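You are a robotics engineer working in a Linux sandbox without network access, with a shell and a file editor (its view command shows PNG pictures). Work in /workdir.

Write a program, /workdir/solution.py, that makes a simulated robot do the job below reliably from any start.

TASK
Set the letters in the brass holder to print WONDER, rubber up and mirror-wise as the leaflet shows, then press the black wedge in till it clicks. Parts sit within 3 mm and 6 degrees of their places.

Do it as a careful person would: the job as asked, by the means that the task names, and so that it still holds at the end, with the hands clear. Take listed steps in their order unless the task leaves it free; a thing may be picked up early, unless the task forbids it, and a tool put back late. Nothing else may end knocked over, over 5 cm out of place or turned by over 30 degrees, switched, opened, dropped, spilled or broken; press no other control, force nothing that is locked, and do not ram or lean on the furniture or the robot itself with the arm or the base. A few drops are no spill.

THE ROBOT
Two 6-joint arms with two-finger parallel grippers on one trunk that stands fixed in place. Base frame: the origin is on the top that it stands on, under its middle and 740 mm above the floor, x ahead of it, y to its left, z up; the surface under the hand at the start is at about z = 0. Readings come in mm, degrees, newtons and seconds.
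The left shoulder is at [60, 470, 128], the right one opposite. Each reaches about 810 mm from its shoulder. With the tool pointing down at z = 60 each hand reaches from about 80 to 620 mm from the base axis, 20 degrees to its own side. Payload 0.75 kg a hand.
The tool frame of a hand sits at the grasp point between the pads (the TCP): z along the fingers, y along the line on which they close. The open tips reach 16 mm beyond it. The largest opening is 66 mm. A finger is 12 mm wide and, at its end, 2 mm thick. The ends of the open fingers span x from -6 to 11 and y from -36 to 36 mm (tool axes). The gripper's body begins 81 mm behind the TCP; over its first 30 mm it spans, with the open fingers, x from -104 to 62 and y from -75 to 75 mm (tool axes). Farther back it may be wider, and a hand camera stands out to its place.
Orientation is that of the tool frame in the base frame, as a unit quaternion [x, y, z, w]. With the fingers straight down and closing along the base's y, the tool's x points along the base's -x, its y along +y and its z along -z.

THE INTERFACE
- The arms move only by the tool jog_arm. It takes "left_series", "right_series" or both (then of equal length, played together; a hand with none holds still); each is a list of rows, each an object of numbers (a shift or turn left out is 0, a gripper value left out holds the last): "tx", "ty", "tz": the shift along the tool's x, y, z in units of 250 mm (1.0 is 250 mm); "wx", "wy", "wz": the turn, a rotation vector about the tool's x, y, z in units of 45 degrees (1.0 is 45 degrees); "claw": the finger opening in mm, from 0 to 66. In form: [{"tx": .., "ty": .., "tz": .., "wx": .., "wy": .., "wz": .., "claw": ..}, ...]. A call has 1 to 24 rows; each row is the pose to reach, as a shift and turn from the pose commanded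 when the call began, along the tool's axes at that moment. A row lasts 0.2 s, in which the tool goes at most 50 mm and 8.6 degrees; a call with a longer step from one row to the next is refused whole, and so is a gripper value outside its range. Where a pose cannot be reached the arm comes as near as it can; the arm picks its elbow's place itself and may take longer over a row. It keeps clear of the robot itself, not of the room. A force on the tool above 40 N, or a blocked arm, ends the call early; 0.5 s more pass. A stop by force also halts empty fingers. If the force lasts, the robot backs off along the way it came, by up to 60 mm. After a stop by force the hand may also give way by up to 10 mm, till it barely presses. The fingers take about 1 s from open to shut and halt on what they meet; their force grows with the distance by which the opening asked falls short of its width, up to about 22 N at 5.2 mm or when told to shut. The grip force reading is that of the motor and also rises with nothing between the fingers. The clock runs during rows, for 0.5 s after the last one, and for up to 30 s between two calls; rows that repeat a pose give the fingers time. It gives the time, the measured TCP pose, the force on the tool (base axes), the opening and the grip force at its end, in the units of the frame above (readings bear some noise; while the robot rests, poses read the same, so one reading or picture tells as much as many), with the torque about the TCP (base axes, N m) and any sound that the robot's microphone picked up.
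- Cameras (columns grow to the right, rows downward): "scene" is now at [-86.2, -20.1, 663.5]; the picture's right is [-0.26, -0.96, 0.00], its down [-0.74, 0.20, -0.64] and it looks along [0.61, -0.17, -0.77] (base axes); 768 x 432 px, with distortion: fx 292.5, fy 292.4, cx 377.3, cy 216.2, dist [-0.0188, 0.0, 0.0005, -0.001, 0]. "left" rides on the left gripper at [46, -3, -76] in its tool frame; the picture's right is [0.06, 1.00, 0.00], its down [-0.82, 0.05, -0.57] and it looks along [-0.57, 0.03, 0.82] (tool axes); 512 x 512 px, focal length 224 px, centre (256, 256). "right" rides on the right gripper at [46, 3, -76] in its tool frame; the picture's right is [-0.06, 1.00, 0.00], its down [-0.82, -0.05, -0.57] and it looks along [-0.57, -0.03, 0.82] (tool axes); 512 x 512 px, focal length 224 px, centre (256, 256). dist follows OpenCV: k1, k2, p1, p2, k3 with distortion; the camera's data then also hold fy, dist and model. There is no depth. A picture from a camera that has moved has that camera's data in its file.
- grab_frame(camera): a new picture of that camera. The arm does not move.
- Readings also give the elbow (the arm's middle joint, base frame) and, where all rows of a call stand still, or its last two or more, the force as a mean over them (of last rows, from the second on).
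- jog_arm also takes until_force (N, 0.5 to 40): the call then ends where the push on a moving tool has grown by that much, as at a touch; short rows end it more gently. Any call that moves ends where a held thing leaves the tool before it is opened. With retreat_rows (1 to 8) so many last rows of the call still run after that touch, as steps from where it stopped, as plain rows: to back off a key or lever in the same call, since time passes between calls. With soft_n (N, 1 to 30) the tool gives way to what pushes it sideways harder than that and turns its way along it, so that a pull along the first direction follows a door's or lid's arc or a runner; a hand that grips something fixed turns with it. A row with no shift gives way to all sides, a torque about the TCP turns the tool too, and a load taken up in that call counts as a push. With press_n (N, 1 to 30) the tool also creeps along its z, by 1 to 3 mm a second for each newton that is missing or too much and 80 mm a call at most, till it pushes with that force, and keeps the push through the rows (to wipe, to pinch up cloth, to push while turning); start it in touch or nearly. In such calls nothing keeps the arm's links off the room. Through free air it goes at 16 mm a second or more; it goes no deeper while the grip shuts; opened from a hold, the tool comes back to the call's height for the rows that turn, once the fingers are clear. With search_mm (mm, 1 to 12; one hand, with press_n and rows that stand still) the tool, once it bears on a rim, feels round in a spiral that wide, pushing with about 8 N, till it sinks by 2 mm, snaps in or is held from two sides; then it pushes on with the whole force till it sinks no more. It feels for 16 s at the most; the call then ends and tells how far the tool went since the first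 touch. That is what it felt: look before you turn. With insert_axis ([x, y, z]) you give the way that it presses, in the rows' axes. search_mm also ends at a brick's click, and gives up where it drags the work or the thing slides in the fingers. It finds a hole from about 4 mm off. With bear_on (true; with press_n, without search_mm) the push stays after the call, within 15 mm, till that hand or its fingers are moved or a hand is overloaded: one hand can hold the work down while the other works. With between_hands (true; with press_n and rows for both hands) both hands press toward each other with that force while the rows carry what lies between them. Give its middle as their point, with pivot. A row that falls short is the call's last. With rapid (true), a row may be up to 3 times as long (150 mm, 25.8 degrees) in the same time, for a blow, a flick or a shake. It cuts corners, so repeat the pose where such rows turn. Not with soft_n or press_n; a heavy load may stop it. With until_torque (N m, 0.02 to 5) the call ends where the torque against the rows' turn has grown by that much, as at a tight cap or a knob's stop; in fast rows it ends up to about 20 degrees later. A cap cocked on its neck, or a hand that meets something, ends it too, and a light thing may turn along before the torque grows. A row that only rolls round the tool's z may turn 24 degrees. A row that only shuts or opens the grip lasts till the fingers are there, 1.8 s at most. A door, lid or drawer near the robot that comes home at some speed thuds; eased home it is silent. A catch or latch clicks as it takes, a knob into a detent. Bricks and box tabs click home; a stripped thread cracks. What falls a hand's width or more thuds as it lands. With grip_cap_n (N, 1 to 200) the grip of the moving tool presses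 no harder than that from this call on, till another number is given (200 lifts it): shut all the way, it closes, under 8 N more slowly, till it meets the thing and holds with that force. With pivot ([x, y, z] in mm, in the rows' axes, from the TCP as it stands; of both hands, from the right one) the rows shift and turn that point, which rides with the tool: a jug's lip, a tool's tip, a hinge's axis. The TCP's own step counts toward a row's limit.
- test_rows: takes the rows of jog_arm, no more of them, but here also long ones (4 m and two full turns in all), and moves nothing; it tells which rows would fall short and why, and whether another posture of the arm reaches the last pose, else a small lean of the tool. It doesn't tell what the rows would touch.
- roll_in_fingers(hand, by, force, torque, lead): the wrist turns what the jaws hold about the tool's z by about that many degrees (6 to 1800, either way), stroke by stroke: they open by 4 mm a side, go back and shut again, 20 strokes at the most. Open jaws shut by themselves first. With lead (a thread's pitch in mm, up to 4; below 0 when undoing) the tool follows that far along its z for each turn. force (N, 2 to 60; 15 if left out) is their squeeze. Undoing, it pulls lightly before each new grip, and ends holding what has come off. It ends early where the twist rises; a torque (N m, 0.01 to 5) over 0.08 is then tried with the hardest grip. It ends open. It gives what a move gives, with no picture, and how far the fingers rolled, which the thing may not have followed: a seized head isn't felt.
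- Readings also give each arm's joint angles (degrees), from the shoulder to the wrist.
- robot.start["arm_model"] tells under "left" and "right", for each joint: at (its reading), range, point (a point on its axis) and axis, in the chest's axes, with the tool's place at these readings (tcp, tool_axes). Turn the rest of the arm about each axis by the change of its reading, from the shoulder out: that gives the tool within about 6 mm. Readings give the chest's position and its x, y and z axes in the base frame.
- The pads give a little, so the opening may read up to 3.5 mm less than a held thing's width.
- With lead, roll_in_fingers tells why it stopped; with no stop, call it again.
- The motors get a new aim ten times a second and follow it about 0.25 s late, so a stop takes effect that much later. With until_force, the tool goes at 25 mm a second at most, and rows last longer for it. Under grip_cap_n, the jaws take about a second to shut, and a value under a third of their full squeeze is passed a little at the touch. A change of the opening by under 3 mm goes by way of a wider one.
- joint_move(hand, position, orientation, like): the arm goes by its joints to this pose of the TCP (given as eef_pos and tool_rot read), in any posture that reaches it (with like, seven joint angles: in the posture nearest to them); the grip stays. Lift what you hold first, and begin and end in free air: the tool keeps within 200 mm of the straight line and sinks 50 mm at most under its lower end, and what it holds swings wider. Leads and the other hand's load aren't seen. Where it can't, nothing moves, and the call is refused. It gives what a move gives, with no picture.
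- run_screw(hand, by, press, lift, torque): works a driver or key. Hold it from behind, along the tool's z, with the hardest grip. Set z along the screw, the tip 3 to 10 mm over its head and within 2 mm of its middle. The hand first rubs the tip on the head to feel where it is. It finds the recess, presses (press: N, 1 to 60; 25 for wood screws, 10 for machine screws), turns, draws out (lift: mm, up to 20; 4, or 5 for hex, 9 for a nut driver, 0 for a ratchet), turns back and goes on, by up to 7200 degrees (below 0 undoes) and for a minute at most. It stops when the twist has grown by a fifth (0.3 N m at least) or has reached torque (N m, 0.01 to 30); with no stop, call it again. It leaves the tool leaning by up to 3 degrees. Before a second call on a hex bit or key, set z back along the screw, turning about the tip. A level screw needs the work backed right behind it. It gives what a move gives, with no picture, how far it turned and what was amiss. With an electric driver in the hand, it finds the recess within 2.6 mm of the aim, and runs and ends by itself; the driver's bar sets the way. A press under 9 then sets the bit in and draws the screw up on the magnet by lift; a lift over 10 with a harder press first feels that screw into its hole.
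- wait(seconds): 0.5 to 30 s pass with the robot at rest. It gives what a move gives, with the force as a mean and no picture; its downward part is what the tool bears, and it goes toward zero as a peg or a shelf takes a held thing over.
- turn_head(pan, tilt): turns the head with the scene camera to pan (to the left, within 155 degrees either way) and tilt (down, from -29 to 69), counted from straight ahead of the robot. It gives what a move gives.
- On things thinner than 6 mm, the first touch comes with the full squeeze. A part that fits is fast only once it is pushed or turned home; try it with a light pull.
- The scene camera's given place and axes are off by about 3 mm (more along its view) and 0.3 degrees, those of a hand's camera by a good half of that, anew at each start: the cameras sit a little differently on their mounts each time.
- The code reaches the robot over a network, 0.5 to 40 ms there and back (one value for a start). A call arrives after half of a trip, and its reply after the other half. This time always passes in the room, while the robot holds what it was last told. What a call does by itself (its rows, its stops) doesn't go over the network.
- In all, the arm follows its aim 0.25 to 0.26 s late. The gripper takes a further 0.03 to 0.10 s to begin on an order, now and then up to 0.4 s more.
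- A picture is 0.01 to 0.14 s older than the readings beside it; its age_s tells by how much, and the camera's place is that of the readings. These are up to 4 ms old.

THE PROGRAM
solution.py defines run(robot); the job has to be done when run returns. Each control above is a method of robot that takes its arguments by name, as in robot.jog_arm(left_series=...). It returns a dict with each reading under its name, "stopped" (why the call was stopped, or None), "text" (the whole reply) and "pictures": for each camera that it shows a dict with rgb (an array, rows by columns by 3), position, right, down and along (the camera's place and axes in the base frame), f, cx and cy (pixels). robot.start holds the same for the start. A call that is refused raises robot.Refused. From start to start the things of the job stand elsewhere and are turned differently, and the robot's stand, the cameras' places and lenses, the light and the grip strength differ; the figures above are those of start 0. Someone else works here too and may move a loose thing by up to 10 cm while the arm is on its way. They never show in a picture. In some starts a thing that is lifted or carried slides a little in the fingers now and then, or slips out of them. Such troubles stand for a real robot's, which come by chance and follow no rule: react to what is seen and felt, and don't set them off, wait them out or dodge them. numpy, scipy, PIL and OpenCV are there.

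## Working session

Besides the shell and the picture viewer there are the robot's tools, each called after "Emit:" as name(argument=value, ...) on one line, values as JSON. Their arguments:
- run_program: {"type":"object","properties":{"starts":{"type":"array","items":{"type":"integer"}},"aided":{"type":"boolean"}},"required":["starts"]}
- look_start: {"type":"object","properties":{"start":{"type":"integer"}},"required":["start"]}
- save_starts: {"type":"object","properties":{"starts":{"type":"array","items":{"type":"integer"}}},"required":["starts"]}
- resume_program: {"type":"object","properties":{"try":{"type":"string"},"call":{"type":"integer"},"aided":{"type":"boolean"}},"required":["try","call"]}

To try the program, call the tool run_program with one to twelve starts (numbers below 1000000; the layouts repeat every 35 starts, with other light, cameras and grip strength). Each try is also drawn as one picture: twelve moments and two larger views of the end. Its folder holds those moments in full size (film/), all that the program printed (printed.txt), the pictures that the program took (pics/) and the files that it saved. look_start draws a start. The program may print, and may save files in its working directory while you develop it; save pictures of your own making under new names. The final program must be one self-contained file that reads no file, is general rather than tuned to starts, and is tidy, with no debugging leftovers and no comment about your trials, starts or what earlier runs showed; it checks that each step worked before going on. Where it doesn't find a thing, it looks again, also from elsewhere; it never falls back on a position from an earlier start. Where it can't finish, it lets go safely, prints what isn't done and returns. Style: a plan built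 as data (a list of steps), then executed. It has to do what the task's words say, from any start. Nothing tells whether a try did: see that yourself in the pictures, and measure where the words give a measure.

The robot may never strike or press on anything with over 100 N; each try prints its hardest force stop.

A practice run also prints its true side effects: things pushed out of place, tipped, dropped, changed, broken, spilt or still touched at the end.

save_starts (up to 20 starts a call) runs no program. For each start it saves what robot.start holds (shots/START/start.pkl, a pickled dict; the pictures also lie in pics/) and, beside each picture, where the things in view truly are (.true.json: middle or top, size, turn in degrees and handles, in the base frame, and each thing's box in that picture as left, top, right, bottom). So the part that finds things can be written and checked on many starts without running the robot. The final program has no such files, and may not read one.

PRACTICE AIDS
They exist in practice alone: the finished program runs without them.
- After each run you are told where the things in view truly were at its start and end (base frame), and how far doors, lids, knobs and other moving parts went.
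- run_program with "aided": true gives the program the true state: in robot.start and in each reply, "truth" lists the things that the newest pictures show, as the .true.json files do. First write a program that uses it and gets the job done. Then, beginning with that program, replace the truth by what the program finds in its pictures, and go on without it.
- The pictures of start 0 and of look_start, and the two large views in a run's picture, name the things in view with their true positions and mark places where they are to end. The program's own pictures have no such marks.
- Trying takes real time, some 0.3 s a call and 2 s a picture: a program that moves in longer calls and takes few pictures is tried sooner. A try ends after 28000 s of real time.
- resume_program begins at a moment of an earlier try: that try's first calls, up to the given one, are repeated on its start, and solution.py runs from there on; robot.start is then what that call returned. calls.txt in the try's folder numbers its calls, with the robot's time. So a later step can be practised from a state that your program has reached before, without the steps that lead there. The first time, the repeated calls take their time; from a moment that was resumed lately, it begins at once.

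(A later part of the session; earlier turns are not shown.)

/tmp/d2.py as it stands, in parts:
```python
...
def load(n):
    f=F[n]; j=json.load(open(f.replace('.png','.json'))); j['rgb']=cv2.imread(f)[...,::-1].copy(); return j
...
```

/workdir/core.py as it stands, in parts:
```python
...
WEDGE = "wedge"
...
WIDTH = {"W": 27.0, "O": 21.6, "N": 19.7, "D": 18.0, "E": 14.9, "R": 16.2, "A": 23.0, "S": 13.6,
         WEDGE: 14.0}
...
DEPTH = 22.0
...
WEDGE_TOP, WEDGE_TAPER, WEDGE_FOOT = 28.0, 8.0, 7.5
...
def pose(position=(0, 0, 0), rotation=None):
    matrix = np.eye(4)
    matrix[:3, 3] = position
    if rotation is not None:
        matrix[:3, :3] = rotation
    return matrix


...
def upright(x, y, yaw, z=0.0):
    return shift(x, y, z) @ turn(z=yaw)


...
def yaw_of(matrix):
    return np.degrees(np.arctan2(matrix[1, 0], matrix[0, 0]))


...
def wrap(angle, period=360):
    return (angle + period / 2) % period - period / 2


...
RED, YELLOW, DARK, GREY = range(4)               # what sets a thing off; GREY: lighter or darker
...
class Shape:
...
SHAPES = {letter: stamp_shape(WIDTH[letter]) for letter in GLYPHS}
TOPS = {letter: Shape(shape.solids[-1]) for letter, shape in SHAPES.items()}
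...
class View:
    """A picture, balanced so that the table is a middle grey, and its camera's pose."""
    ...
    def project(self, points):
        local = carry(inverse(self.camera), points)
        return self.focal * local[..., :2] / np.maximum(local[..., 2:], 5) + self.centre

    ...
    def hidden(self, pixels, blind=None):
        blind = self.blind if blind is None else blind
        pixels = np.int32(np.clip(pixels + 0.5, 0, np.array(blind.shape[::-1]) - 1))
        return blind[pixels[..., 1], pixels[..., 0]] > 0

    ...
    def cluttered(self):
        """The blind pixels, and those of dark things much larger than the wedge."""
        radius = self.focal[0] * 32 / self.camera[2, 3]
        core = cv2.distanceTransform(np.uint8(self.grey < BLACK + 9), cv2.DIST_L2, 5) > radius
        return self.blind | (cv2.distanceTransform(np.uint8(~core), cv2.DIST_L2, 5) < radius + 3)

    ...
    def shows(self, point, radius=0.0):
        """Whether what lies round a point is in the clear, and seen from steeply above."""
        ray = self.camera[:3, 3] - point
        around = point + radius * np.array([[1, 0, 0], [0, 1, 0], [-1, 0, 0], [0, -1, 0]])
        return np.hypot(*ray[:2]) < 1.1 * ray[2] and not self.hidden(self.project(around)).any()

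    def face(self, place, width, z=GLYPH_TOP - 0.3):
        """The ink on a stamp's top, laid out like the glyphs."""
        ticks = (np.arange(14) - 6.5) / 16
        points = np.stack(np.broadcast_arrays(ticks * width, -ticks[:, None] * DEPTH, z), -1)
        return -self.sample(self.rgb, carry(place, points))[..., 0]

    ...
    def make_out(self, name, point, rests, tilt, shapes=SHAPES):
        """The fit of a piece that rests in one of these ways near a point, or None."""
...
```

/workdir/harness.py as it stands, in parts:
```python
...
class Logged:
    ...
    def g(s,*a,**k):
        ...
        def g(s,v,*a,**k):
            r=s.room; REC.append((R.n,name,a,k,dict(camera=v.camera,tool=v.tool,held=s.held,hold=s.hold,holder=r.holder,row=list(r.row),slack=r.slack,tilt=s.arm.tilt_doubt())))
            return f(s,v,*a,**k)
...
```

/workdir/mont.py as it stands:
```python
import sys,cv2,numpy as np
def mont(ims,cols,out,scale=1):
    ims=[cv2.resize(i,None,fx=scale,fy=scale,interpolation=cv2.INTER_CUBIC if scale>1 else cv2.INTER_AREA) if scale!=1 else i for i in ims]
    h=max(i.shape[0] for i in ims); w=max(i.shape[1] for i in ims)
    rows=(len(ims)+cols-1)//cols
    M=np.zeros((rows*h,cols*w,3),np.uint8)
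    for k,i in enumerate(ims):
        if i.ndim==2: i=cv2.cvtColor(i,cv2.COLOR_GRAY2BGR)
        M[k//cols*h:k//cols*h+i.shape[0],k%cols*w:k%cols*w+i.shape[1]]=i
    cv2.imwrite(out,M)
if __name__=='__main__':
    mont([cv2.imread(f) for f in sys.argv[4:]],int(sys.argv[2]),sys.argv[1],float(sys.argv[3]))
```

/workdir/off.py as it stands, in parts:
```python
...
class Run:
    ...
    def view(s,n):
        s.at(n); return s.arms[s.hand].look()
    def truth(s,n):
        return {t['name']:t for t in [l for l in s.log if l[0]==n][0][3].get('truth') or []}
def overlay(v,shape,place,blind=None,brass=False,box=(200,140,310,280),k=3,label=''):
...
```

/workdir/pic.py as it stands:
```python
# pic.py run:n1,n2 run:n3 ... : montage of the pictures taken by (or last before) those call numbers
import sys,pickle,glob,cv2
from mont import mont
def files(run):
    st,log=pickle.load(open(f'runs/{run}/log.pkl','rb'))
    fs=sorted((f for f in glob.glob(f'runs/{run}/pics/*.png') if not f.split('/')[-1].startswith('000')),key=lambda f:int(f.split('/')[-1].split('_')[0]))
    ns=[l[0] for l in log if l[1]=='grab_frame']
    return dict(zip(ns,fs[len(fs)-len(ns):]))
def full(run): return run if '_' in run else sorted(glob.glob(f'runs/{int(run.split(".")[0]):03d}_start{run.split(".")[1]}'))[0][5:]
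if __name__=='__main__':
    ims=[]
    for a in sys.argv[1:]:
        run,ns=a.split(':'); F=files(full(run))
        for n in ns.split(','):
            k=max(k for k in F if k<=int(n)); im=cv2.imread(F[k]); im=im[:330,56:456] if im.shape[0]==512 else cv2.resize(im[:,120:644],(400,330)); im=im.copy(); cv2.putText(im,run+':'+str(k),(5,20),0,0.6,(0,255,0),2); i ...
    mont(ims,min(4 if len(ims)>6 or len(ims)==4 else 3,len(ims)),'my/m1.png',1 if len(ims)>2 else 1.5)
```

View /workdir/my/m1.png

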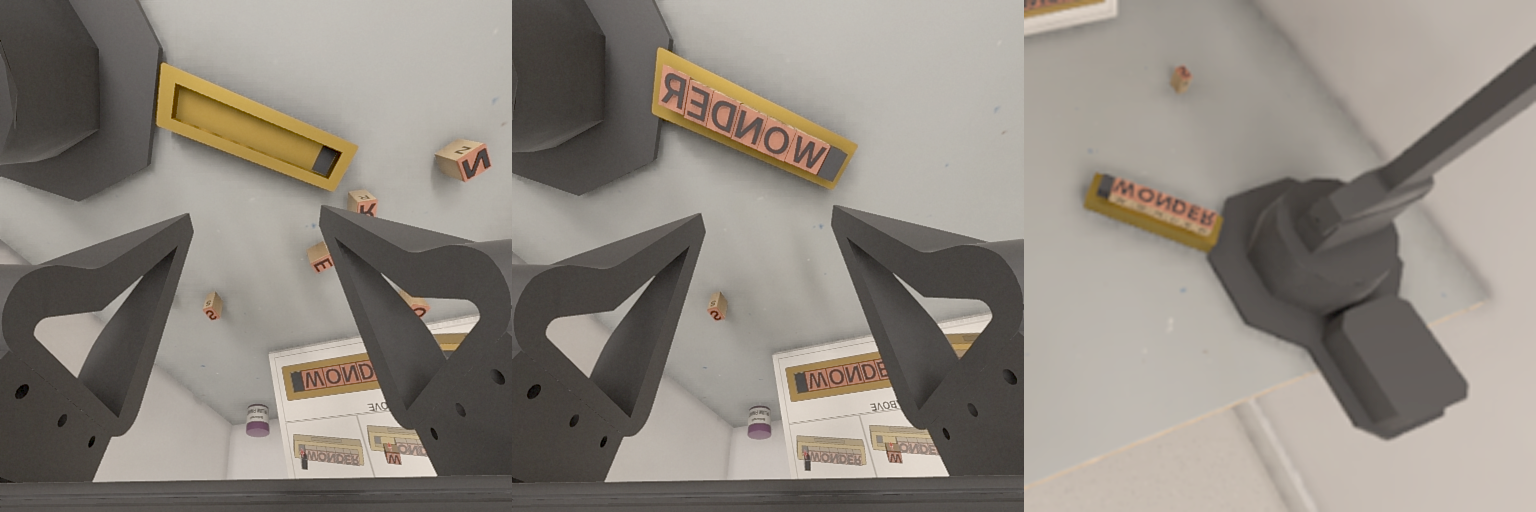

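```bash
cd /workdir; sed -n '/insert R/,/pick O/p' runs/025_start44/res.txt | grep -vE "study|sight_piece|fit " | cut -c1-170; python3 - <<'E'
from off import *
r=Run('25.44')
for n in sorted(r.F):
    T=r.truth(n)
    if 'brass letter holder' in T: print(n,T['brass letter holder']['centre'],end='; ')
E
```

```text
 70    24  insert R cost 1.8 slack 45 entry 52
 78    30   sight_holder -> piece [37.6 -1.1 61.6] [ 0.3  0.1 -0.5] TRUE R dxyz [36.6 -1.4 62. ] yaw -1 tilt 1
 89    34   sight_holder -> piece [53.7  4.7 30.1] [ 4.8 -0.1 -0.1] TRUE R dxyz [52.4  3.8 30. ] yaw 0 tilt 5
 91    38     push piece [52.4  3.  20.7] [ 5.1 -0.4  0.1] F [-1.5 -0.5  5.6] w 21.2
 92    39     push piece [52.5 -1.2 20.7] [ 4.8 -0.4  0.2] F [-0.   0.8  0.9] w 21.2
 93    41     push piece [52.1 -0.4 16.6] [ 0.4 -0.9  0. ] F [ 3.   2.7 -0.1] w 21.2
 94    42     push piece [51.3  0.1 10. ] [ 0.1  0.4 -0.1] F [-1.2 -0.1 -0.5] w 21.2
 95    44     push piece [42.4  0.4 11.8] [ 0.1  0.1 -0.1] F [ 2.2 -0.5  0.1] w 21.2
105    52  sight_holder -> [ 179.3 -325.    -1.4] [ 0.   0.  49.3] 
105    52  check_row -> slack 41.5 TRUE R dxyz [40.9 -0.1 11. ] yaw 0 tilt 0
105    52  pick E
127    69  pick -> E right w 20.9 direct 1 hold [ 4.3  0.2 31.6] pitch 0
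131    69  insert E cost 1.2 slack 30 entry 49
134    75   sight_holder -> piece [54.6 -1.5 61.1] [ 0.4 -0.1  0.2] TRUE E dxyz [53.6 -2.5 61. ] yaw 0 tilt 1
141    78   sight_holder -> piece [48.4  3.1 30.3] [ 4.6 -0.4 -0. ] TRUE E dxyz [46.7  2.  30. ] yaw -1 tilt 5
143    82     push piece [48.7  3.7 21.7] [ 5.1 -0.1 -0. ] F [-0.8 -1.2  8.6] w 20.9
144    83     push piece [48.2 -1.5 21.5] [ 4.6 -0.1  0.2] F [ 1.   1.6 -0.7] w 20.9
145    85     push piece [49.  -0.2 17.6] [ 0.4 -0.6  0.2] F [ 2.8  1.8 -0.6] w 20.9
146    86     push piece [48.   0.  10.5] [ 0.1 -0.2  0.2] F [-0.6  1.5  6.1] w 20.9
147    90     push piece [27.1  0.9 10.8] [0.2 0.1 0.2] F [ 2.2  1.2 -0.9] w 20.9
157    98  sight_holder -> [ 176.2 -325.3    0.1] [ 0.   0.  49.3] 
157    98  check_row -> slack 30.0 TRUE E dxyz [25.4 -0.1 11. ] yaw 0 tilt 0
157    98  pick D
182   121  pick -> D right w 20.9 direct 1 hold [ 4.1  0.2 32.9] pitch 0
186   121  insert D cost 0.6 slack 15 entry 37
188   125   sight_holder -> piece [39.7  0.6 60.8] [0.4 0.3 0. ] TRUE D dxyz [34.4  0.4 62. ] yaw 0 tilt 0
197   130   sight_holder -> piece [36.7  3.9 30.6] [ 5.  -0.2  0.2] TRUE D dxyz [30.9  2.7 30. ] yaw 0 tilt 5
201   136     push piece [38.3  3.2 21.4] [ 4.9 -0.1  0.2] F [-1.9 -0.7  9.2] w 20.9
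202   137     push piece [37.3 -1.4 21. ] [4.8 0.1 0.4] F [ 0.5  1.5 -0.2] w 20.9
203   139     push piece [36.9  0.  17.3] [ 0.5 -0.2  0.1] F [1.6 2.6 1.2] w 20.9
204   140     push piece [35.8 -0.1 10.2] [ 0. -0.  0.] F [-1.2 -0.5  8.9] w 20.9
205   145     push piece [11.7  1.  10.7] [ 0.1 -0.1  0.2] F [ 2.6  0.4 -0.3] w 20.9
216   152  sight_holder -> [ 172.9 -331.7   -1.8] [ 0.  -0.  49.2] 
216   152  check_row -> slack 16.0 TRUE D dxyz [ 6.1  0.  11. ] yaw 0 tilt 0
216   152  pick N
237   164     SLID [1.4 0.2 0.9] [ 0.1 -0.4  0.1] {}
237   164  pick -> N right w 20.9 direct 1 hold [-3.9 -0.2 31.9] pitch -0
239   164  insert N cost 0.0 slack 0 entry 23
243   169   sight_holder -> piece [15.3 -1.  60. ] [ -0.9  -0.  179.8] TRUE N dxyz [ 3.5 -1.3 61. ] yaw -1 tilt 1
248   172   sight_holder -> piece [23.1  3.4 29.4] [  0.2  -7.8 179.8] TRUE N dxyz [11.4  2.  30. ] yaw 0 tilt 5
250   175     push piece [23.5  3.5 20.7] [   0.1    7.9 -179.6] F [ 0.4 -0.5  6.5] w 20.9
251   176     push piece [22.8 -1.  20.4] [  -0.2    7.5 -179.8] F [-1.   1.9  0. ] w 20.9
252   178     push piece [23.  -0.1 16.7] [   0.6    0.5 -179.8] F [1.3 2.  2. ] w 20.9
253   179     push piece [22.7  0.1 10. ] [  -0.1    0.2 -179.8] F [-0.4  1.2  2.3] w 20.9
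254   184     push piece [ 2.3  0.7 13.7] [   1.8    0.1 -179.9] F [ 9.1 -0.2 -1.3] w 20.9
255   186     push piece [ 2.2  0.4 10.1] [   0.8    0.1 -180. ] F [1.5 0.4 1.7] w 20.9
268   193  sight_holder -> [ 173.5 -331.5   -1.3] [ 0.  -0.  48.8] 
268   193  check_row -> slack 0.0 TRUE N dxyz [-0.  -0.4 11. ] yaw 0 tilt 0
268   193  pick O
1 [180.0, -325.0, 12.0]; 4 [180.0, -325.0, 12.0]; 6 [180.0, -325.0, 12.0]; 8 [180.0, -325.0, 12.0]; 10 [180.0, -325.0, 12.0]; 54 [180.0, -325.0, 12.0]; 56 [180.0, -325.0, 12.0]; 62 [180.0, -325.0, 12.0]; 78 [180.0, -325.0, 12.0]; 89 [180.0, -325.0, 12.0]; 105 [180.0, -325.0, 12.0]; 120 [180.0, -325.0, 12.0]; 122 [180.0, -325.0, 12.0]; 127 [180.0, -325.0, 12.0]; 134 [180.0, -325.0, 12.0]; 141 [180.0, -325.0, 12.0]; 157 [180.0, -325.0, 12.0]; 159 [180.0, -325.0, 12.0]; 161 [180.0, -325.0, 12.0]; 163 [180.0, -325.0, 12.0]; 175 [180.0, -325.0, 12.0]; 177 [180.0, -325.0, 12.0]; 182 [180.0, -325.0, 12.0]; 188 [180.0, -325.0, 12.0]; 197 [180.0, -325.0, 12.0]; 216 [180.0, -325.0, 12.0]; 230 [180.0, -325.0, 12.0]; 232 [180.0, -325.0, 12.0]; 237 [180.0, -325.0, 12.0]; 243 [180.0, -325.0, 12.0]; 248 [180.0, -325.0, 12.0]; 268 [174.0, -332.0, 12.0]; 270 [174.0, -332.0, 12.0]; 272 [174.0, -332.0, 12.0]; 276 [174.0, -332.0, 12.0]; 278 [174.0, -332.0, 12.0]; 281 [174.0, -332.0, 12.0]; 292 [174.0, -332.0, 12.0]; 295 [174.0, -332.0, 12.0]; 297 [174.0, -332.0, 12.0]; 302 [174.0, -332.0, 12.0]; 304 [174.0, -332.0, 12.0]; 307 [174.0, -332.0, 12.0]; 319 [174.0, -332.0, 12.0]; 327 [174.0, -332.0, 12.0]; 329 [174.0, -332.0, 12.0]; 333 [174.0, -332.0, 12.0]; 335 [174.0, -332.0, 12.0]; 339 [174.0, -332.0, 12.0]; 350 [174.0, -332.0, 12.0]; 
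```

```bash
cd /workdir; python3 pic.py 25.18:358,690,1077,1230,1601,846,478,980; awk '/pick wedge/{f=1} f' runs/025_start18/res.txt | grep -v "fit make_out" | cut -c1-170 | sed -n '61,100p'; cat w1.py
```

```text
1601   369  recover 
1604   373  survey -> A(273,-75,-89) S(343,-467,91) strangers [(203, -382), (129, -604), (179, -412)] H [ 226.4 -311.4    0. ] [ 0.   0.  49.7]
1604   373  pick wedge
1606   376   study -> A(273,-75,-89) S(343,-467,91) wedge(188,-428,146) strangers [(129, -604)] off [-0.1 -0.4 -0.4  5.6 -0.7  0.1]
1738   386   study -> A(273,-75,-89) S(343,-467,91) wedge(188,-428,146) strangers [(129, -604)] off [-0.1 -0.4 -0.4  5.6 -0.7  0.1]
1738   386     fit sight_piece 0.64 n9 a9 [0.2 0.6 0. ] [-0.1 -0.  -0. ]
1738   386   sight_piece -> [ 189.7 -437.7    0. ] [  0.   -0.  146.3] true [ 179. -419.    0.] [  0.   0. -35.]
1742   388     fit sight_piece 0.50 n12 a12 [ 0.7  0.4 -0.4] [ 0.1 -0.   0.9]
1742   388     fit sight_piece 0.46 n6 a6 [ 0.1 -0.   0.3] [-0.  -0.   1.8]
1742   388   !! pick the wedge is not where it was
1742   388  recover 
1743   390  pick wedge
1755   393   study -> A(273,-75,-89) S(343,-467,91) strangers [(129, -604)] off [-0.1 -0.4 -0.4  5.6 -0.7  0.1]
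1767   397   study -> A(273,-75,-89) S(343,-467,91) strangers [] off [-0.1 -0.4 -0.4  5.6 -0.7  0.1]
1779   407   survey -> A(273,-75,-89) S(343,-467,91) strangers [(129, -605), (179, -412)] H [ 226.4 -311.4    0. ] [ 0.   0.  49.7]
1784   410   study -> A(273,-75,-89) S(343,-467,91) wedge(187,-429,146) strangers [(129, -605), (182, -386)] off [-0.1 -0.4 -0.4  5.6 -0.7  0.1]
1937   418   study -> A(273,-75,-89) S(343,-467,91) wedge(187,-429,146) strangers [(129, -605), (182, -386)] off [-0.1 -0.4 -0.4  5.6 -0.7  0.1]
1937   418     fit sight_piece 0.44 n8 a7 [-4.6 -0.2  1.5] [0.  0.  0.1]
1937   418   sight_piece -> [ 180.5 -431.2   -0. ] [  0.   -0.  146.1] true [ 179. -419.    0.] [  0.   0. -35.]
1938   418  pick -> None right w 37.7 direct 0 hold None
1938   418  pick wedge
2084   426   study -> A(273,-75,-89) S(343,-467,91) wedge(180,-430,146) strangers [(129, -605)] off [-0.1 -0.4 -0.4  5.6 -0.7  0.1]
2084   426     fit sight_piece 0.76 n13 a7 [ 0.  -0.  -1.2] [-0.  -0.   0.1]
2084   426   sight_piece -> [ 180.7 -430.6   -1.2] [ -0.    0.  146.2] true [ 179. -419.    0.] [  0.   0. -35.]
2085   426  pick -> None right w 37.7 direct 0 hold None
2085   426  pick wedge
2224   431   study -> A(273,-75,-89) S(343,-467,91) wedge(182,-430,146) strangers [(129, -605)] off [-0.1 -0.4 -0.4  5.6 -0.7  0.1]
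2224   431   sight_piece -> [ 182.3 -430.8   -1.3] [ -0.   -0.  146.4] true [ 179. -419.    0.] [  0.   0. -35.]
2229   433   sight_piece -> [ 181.9 -429.8   -1.5] [ -0.    0.  146.4] true [ 179. -419.    0.] [  0.   0. -35.]
2233   438  pick -> wedge right w 24.7 direct 0 hold [-9.6 -5.7 32.1] pitch 13
2233   438  put_down wedge
2238   446     push piece [123.4  32.   -2.1] [ 0.4  0.1 96.8] F [-0.7  0.8 -0.2] w 24.7
2239   447     push piece [125.5  31.4  -2.6] [-0.3  0.1 96.8] F [-0.4  0.3  0.3] w 24.7
2240   448     push piece [125.   32.9  -5.2] [-0.3 -0.5 96.8] F [ 2.3 -0.3  0.1] w 24.4
2241   449     push piece [126.2  32.7  -6.1] [-0.7 -0.6 96.7] F [2.1 0.1 6.2] w 24.4
2244   453  put_down -> A(273,-75,-89) S(343,-467,91) wedge(320,-150,146) strangers [(129, -605)]
2244   453  pick wedge
2246   455   study -> A(268,-74,-88) S(343,-467,91) wedge(320,-149,146) strangers [(129, -605)] off [-0.1 -0.4 -0.4  5.7 -0.6  0.2]
2246   455   sight_piece -> [ 320.9 -149.2   -7.6] [ -0.    0.  146.2] true [ 317. -145.    0.] [  0.   0. -35.]
2248   458   sight_piece -> [ 319.7 -148.9   -6.4] [ -0.    0.  146.5] true [ 317. -145.    0.] [  0.   0. -35.]
from off import *
# wedge detection over all logged hand pictures
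tot=[];ims=[]
for run in sys.argv[1:]:
    r=Run(run); r.arms['right'].offsets[3]={'22.18':5.4,'22.24':4.2,'22.14':-2.8}.get(run,0); room=Room({}); room.leaflet=upright(520,-200,0)
    T0=None
    for n in r.F:
        if 'scene' in r.F[n]: continue
        T=r.truth(n); v=r.view(n); t=T.get('locking wedge')
        if 'brass letter holder' in T: h=T['brass letter holder']; room.holder=upright(*h['centre'][:2],h['yaw'])
        if r.arms[r.hand].value('grip_width')<22: continue
        room.pieces={}; room.notice(v,3.0); p=room.pieces.get(WEDGE)
        vis=t and t['centre'][2]<15 and v.shows(np.array(t['centre']),26)
        if p is not None:
            d=np.hypot(*(p[:2,3]-t['centre'][:2])) if t else 999; a=wrap(yaw_of(p)-t['yaw'],180) if t else 0
            bad=d>30 or abs(a)>9
            tot.append('F' if bad else '.')
            if bad: print(run,n,'false',p[:2,3],d,a)
        elif vis: tot.append('m'); print(run,n,'missed',np.linalg.norm(v.camera[:3,3]-t['centre']).round())
print(''.join(tot))
```

View /workdir/my/m1.png

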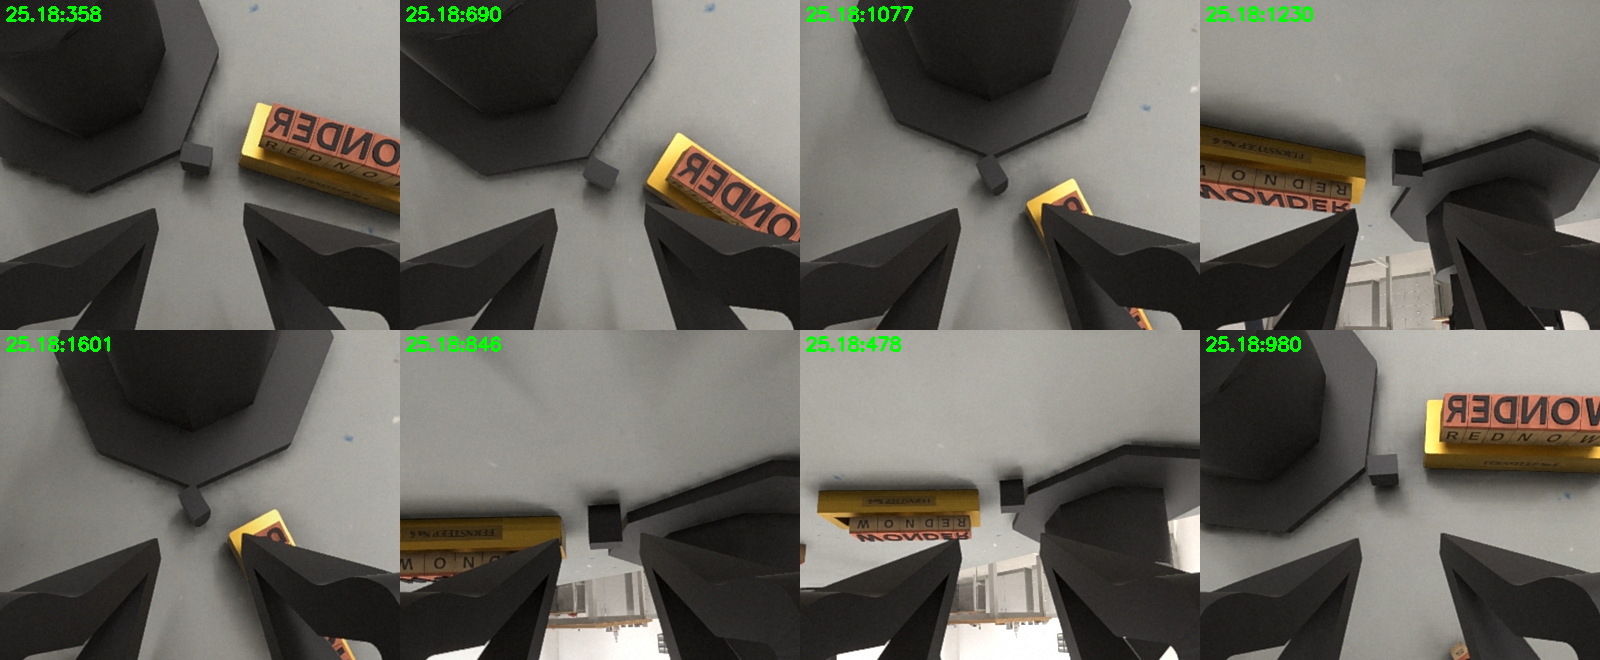

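```bash
cd /workdir; cat > w3.py <<'E'
from off import *
r=Run('25.18'); r.arms['right'].offsets[:]=[-0.1,-0.4,-0.4,5.6,-0.7,0.1]
ims=[]
for n in (358,690,1077,1230,1601,846,478,980,557,841,1481,1937):
    v=r.view(n); p=np.array([183,-429,14.]); out=[]
    fits=[]
    for shapes in (SHAPES,TOPS):
        f=v.make_out(WEDGE,p,[np.eye(4)],0.6,shapes); out.append(f and '%s %.0f %.2f n%d'%(f.pose[:3,3],yaw_of(f.pose),f.share,f.count)); fits.append((f,shapes[WEDGE]))
    print(n,v.shows(p,16),out)
    c=np.int32(v.project(p)); box=(c[0]-35,c[1]-35,c[0]+35,c[1]+35)
    f,sh=next((x for x in fits if x[0]),(None,SHAPES[WEDGE]))
    bl=v.cluttered(); v.rgb=v.rgb*1.5; v.rgb[...,2]+=40*bl
    ims.append(overlay(v,sh,f.pose if f else upright(183,-429,146),bl,box=box,k=4,label=str(n)+(' ' if f else ' none')))
mont(ims,6,'my/m1.png',1)
E
python3 w3.py
```

```text
358 True [None, None]
690 True [None, None]
1077 True [None, None]
1230 False ['[ 177.1 -431.    -2.3] 147 0.80 n12', None]
1601 True [None, None]
846 False ['[ 171.7 -428.7   -2.2] 143 0.89 n17', '[ 176.4 -429.8   -0.8] 146 0.91 n10']
478 False ['[ 172.2 -429.    -3.2] 151 0.92 n11', None]
980 True [None, '[ 175.  -429.6   -0. ] 146 0.94 n15']
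557 True ['[ 175.5 -430.2   -3.4] 145 0.73 n8', '[ 177.4 -431.7   -1. ] 143 1.00 n9']
841 False ['[ 171.9 -428.1   -3.1] 145 0.92 n11', None]
1481 True [None, '[ 175.9 -429.8   -1.8] 146 0.94 n15']
1937 False [None, None]
```

View /workdir/my/m1.png

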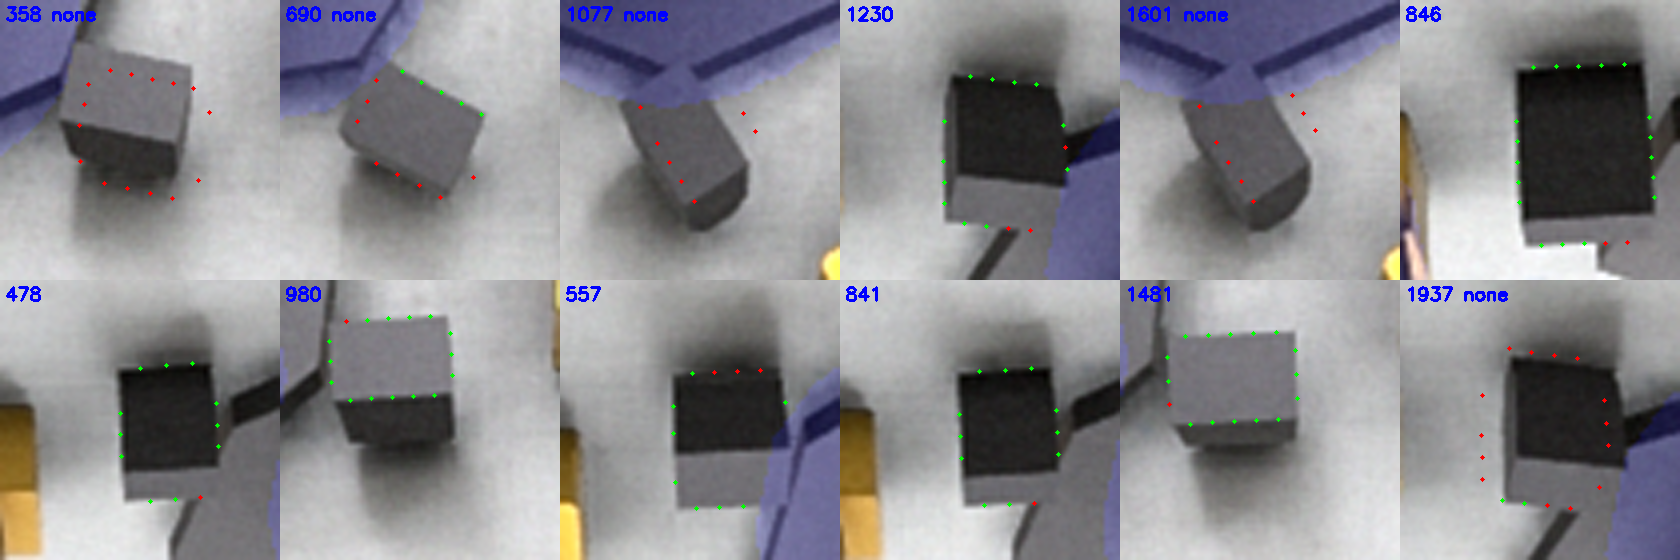

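```bash
cd /workdir; cat > w4.py <<'E'
from off import *
r=Run('25.18'); r.arms['right'].offsets[:]=[-0.1,-0.4,-0.4,5.6,-0.7,0.1]
ims=[]
F=View.fit; L=[]
def fit(s,*a,**k):
    f=F(s,*a,**k); L.append((f,a[1])); return f
View.fit=fit
for shapes in (SHAPES,TOPS):
  for n in (358,690,1077,1601,1937):
    v=r.view(n); p=np.array([183,-429,14.]); L.clear()
    v.make_out(WEDGE,p,[np.eye(4)],0.6,shapes)
    L.sort(key=lambda x:-x[0].share*np.sqrt(x[0].count))
    print(n,['%s %.0f %.2f n%d'%(f.pose[:3,3],yaw_of(f.pose),f.share,f.count) for f,g in L[:3]])
    c=np.int32(v.project(p)); box=(c[0]-35,c[1]-35,c[0]+35,c[1]+35)
    bl=v.cluttered(); v.rgb=v.rgb*1.5; v.rgb[...,2]+=40*bl
    ims.append(overlay(v,shapes[WEDGE],L[0][0].pose,bl,box=box,k=4,label=str(n)))
mont(ims,5,'my/m1.png',1)
E
python3 w4.py
```

```text
358 ['[ 183.1 -429.3    0. ] 56 0.62 n8', '[ 183.1 -429.4    0.1] 54 0.62 n8', '[ 193.3 -438.8   -0.5] 63 0.54 n7']
690 ['[ 180.8 -436.6   -3.7] 102 0.56 n5', '[ 187.  -429.7   -0.2] 56 0.46 n6', '[ 178.3 -434.8   -1.5] 144 0.50 n4']
1077 ['[ 192.4 -428.2   -2.7] 59 0.58 n7', '[ 193.1 -427.8    0.2] 62 0.58 n7', '[ 178.1 -442.     0. ] 139 0.75 n3']
1601 ['[ 192.7 -428.    -1.1] 58 0.58 n7', '[ 192.3 -428.1   -2.6] 56 0.58 n7', '[ 193.6 -427.6    1.8] 60 0.58 n7']
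1937 ['[ 183.  -432.9    3.3] 154 0.53 n8', '[ 196.8 -439.5    3.3] 148 0.50 n9', '[ 193.9 -438.8    1.1] 143 0.47 n8']
358 ['[ 178.1 -430.3    0.9] 146 0.79 n11', '[ 178.  -430.3    0.6] 147 0.79 n11', '[ 178.1 -430.3    1. ] 146 0.79 n11']
690 ['[ 182.8 -431.2    5.7] 150 0.79 n11', '[ 182.2 -430.9    3.6] 146 0.60 n9', '[ 182.  -430.7    2.6] 145 0.60 n9']
1077 ['[ 188.  -430.     3.9] 148 0.64 n7', '[ 190.  -425.5   -0.1] 145 0.40 n6', '[ 193.1 -427.4    0.3] 10 0.38 n6']
1601 ['[ 187.4 -430.2    1.7] 150 0.64 n7', '[ 189.9 -425.4   -0. ] 145 0.40 n6', '[ 190.  -425.3   -0.1] 143 0.40 n6']
1937 ['[ 181.4 -431.2    0.6] 143 0.80 n8', '[ 180.8 -431.2    0.1] 146 0.80 n8', '[ 179.8 -430.9   -0.7] 148 0.80 n8']
```

View /workdir/my/m1.png

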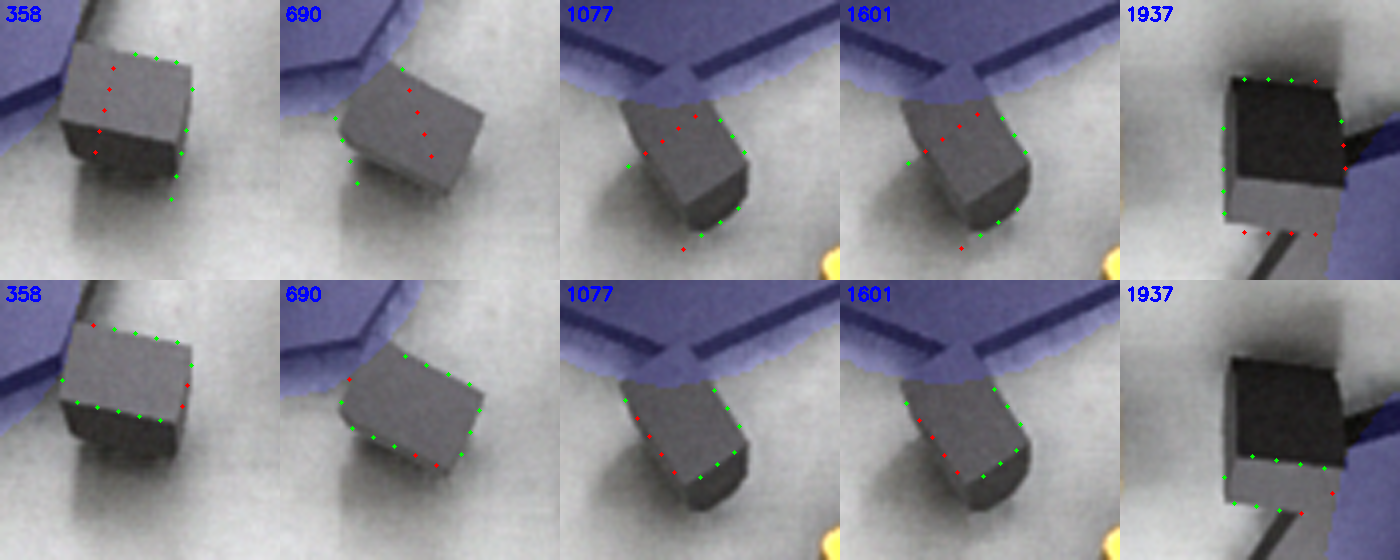

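```bash
cd /workdir; cat > w5.py <<'E'
from off import *
import glob
class All(Solid):
    def outline(self, eye):
        edges = {tuple(sorted((face[i], face[(i + 1) % 4]))) for i in range(4) for face in itertools.compress(self.faces, self.normals @ eye > self.offsets)}
        return [(self.corners[i], self.corners[j], self.channel) for i, j in sorted(edges) if not self.corners[i, 2] == self.corners[j, 2] == self.seam]
w=WIDTH[WEDGE]
M={'A':SHAPES[WEDGE],'B':TOPS[WEDGE],'C':Shape(All(GREY,[(WEDGE_FOOT,DEPTH,0),(w,DEPTH,WEDGE_TAPER),(w,DEPTH,WEDGE_TOP)],seam=WEDGE_TAPER)),
   'D':Shape(All(GREY,[(w,DEPTH,WEDGE_TAPER),(w,DEPTH,WEDGE_TOP)],seam=WEDGE_TAPER))}
F=View.fit; L=[]
def fit(s,*a,**k):
    f=F(s,*a,**k); L.append(f); return f
View.fit=fit
res=[]
for run in sys.argv[2:]:
    r=Run(run); offs=[(int(l.split()[0]),l) for l in r.lines if ' off [' in l]
    for n in r.F:
        if 'right' not in r.F[n]: continue
        o=[l for k,l in offs if k>=n][:1] or [offs[-1][1]]; r.arms['right'].offsets=np.array(o[0].split('off [')[1][:-1].split(),float)
        t=r.truth(n).get('locking wedge')
        if not t or t['centre'][2]>15: continue
        v=r.view(n); p=np.array(t['centre']); dist=np.linalg.norm(v.camera[:3,3]-p)
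        if v.hidden(v.project(p+[[20,0,0],[-20,0,0],[0,20,0],[0,-20,0]])).any() or dist>230: continue
        row={}
        for k,m in M.items():
            L.clear(); v.make_out(WEDGE,p,[np.eye(4)],1.0,{WEDGE:m}); f=max(L,key=lambda f:f.share*np.sqrt(f.count))
            row[k]=(f.share,f.count,wrap(yaw_of(f.pose)-t['yaw'],180),f.pose[:3,3]-p*(1,1,0))
        res.append((run,n,dist,v.shows(p,16),row))
pickle.dump(res,open(sys.argv[1],'wb'))
E
time (python3 w5.py my/w5a.pkl 25.18 24.18 25.32 25.35 25.36 25.37 25.38 & python3 w5.py my/w5b.pkl 24.31 22.31 25.39 25.40 25.41 25.42 25.43 25.44 24.29 24.30 24.33 24.34 22.20 22.22 22.24; wait)
cat > w6.py <<'E'
import pickle,numpy as np
R=pickle.load(open('my/w5a.pkl','rb'))+pickle.load(open('my/w5b.pkl','rb'))
print(len(R))
for k in R[0][4]:
    good=[r[4][k] for r in R if abs(r[4][k][2])<9]; bad=[r[4][k] for r in R if abs(r[4][k][2])>=9]
    print(k,'right',len(good),'share>.6,.7,.8',[sum(g[0]>t and g[1]>7 for g in good) for t in(.6,.7,.8)],'wrong',len(bad),[sum(g[0]>t and g[1]>7 for g in bad) for t in(.6,.7,.8)])
for r in R:
    if not(r[4]['A'][0]>.7 and r[4]['A'][1]>7 and abs(r[4]['A'][2])<9): print(r[0],r[1],'%.0f'%r[2],int(r[3]),' | '.join('%s %.2f n%2d %4.0f'%(k,*v[:3]) for k,v in r[4].items()))
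E
python3 w6.py
```

```text
167
A right 162 share>.6,.7,.8 [np.int64(158), np.int64(150), np.int64(114)] wrong 5 [np.int64(2), np.int64(0), np.int64(0)]
B right 159 share>.6,.7,.8 [np.int64(129), np.int64(95), np.int64(56)] wrong 8 [np.int64(4), np.int64(0), np.int64(0)]
C right 166 share>.6,.7,.8 [np.int64(148), np.int64(107), np.int64(72)] wrong 1 [np.int64(0), np.int64(0), np.int64(0)]
D right 164 share>.6,.7,.8 [np.int64(140), np.int64(104), np.int64(71)] wrong 3 [np.int64(0), np.int64(0), np.int64(0)]
25.18 358 191 1 A 0.62 n 8  -89 | B 0.79 n11    1 | C 1.00 n20    6 | D 1.00 n19    6
25.18 690 180 1 A 0.58 n 7    0 | B 0.79 n11    5 | C 0.80 n12    5 | D 0.71 n10    5
25.18 980 199 1 A 0.60 n 9  -88 | B 0.94 n15    1 | C 0.78 n18    1 | D 0.95 n18    1
25.18 1077 188 1 A 0.58 n 7  -83 | B 0.64 n 7    3 | C 0.58 n 7    1 | D 0.58 n 7    1
25.18 1481 183 1 A 0.56 n 9  -89 | B 0.94 n15    1 | C 0.94 n15    1 | D 0.94 n15    1
25.18 1601 187 1 A 0.67 n 8  -85 | B 0.64 n 7    5 | C 0.58 n 7    5 | D 0.58 n 7    5
25.18 1755 174 1 A 0.63 n12    2 | B 0.60 n12    2 | C 0.60 n12    2 | D 0.60 n12    2
24.18 519 190 1 A 0.64 n 7    0 | B 0.86 n12    2 | C 0.81 n13    1 | D 0.80 n12    1
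24.31 188 181 1 A 0.88 n 7   -2 | B 0.82 n 9   -2 | C 0.47 n 8   -2 | D 0.53 n 8   -2
25.39 178 182 1 A 0.67 n10   -3 | B 0.62 n10   -4 | C 0.62 n10   -4 | D 0.62 n10   -4
25.43 39 177 1 A 0.67 n10    1 | B 0.67 n12    1 | C 0.68 n13    2 | D 0.67 n12    1
24.33 18 174 1 A 0.67 n12    1 | B 0.79 n15    0 | C 0.79 n15    0 | D 0.79 n15    0
22.22 21 177 1 A 0.67 n10    2 | B 0.75 n15    1 | C 0.75 n15    0 | D 0.74 n14    0
22.24 8 206 1 A 0.65 n13    1 | B 0.95 n20    1 | C 0.95 n20    1 | D 0.95 n20    1
22.24 10 170 1 A 0.69 n11    2 | B 0.78 n14    2 | C 0.74 n14    2 | D 0.78 n14    2
22.24 12 173 1 A 0.67 n16    1 | B 0.60 n15    1 | C 0.60 n15    1 | D 0.60 n15    1
22.24 201 205 1 A 0.70 n 7    1 | B 1.00 n12    2 | C 1.00 n12    2 | D 1.00 n12    2
real	1m21.028s
user	1m55.749s
sys	0m1.949s
```

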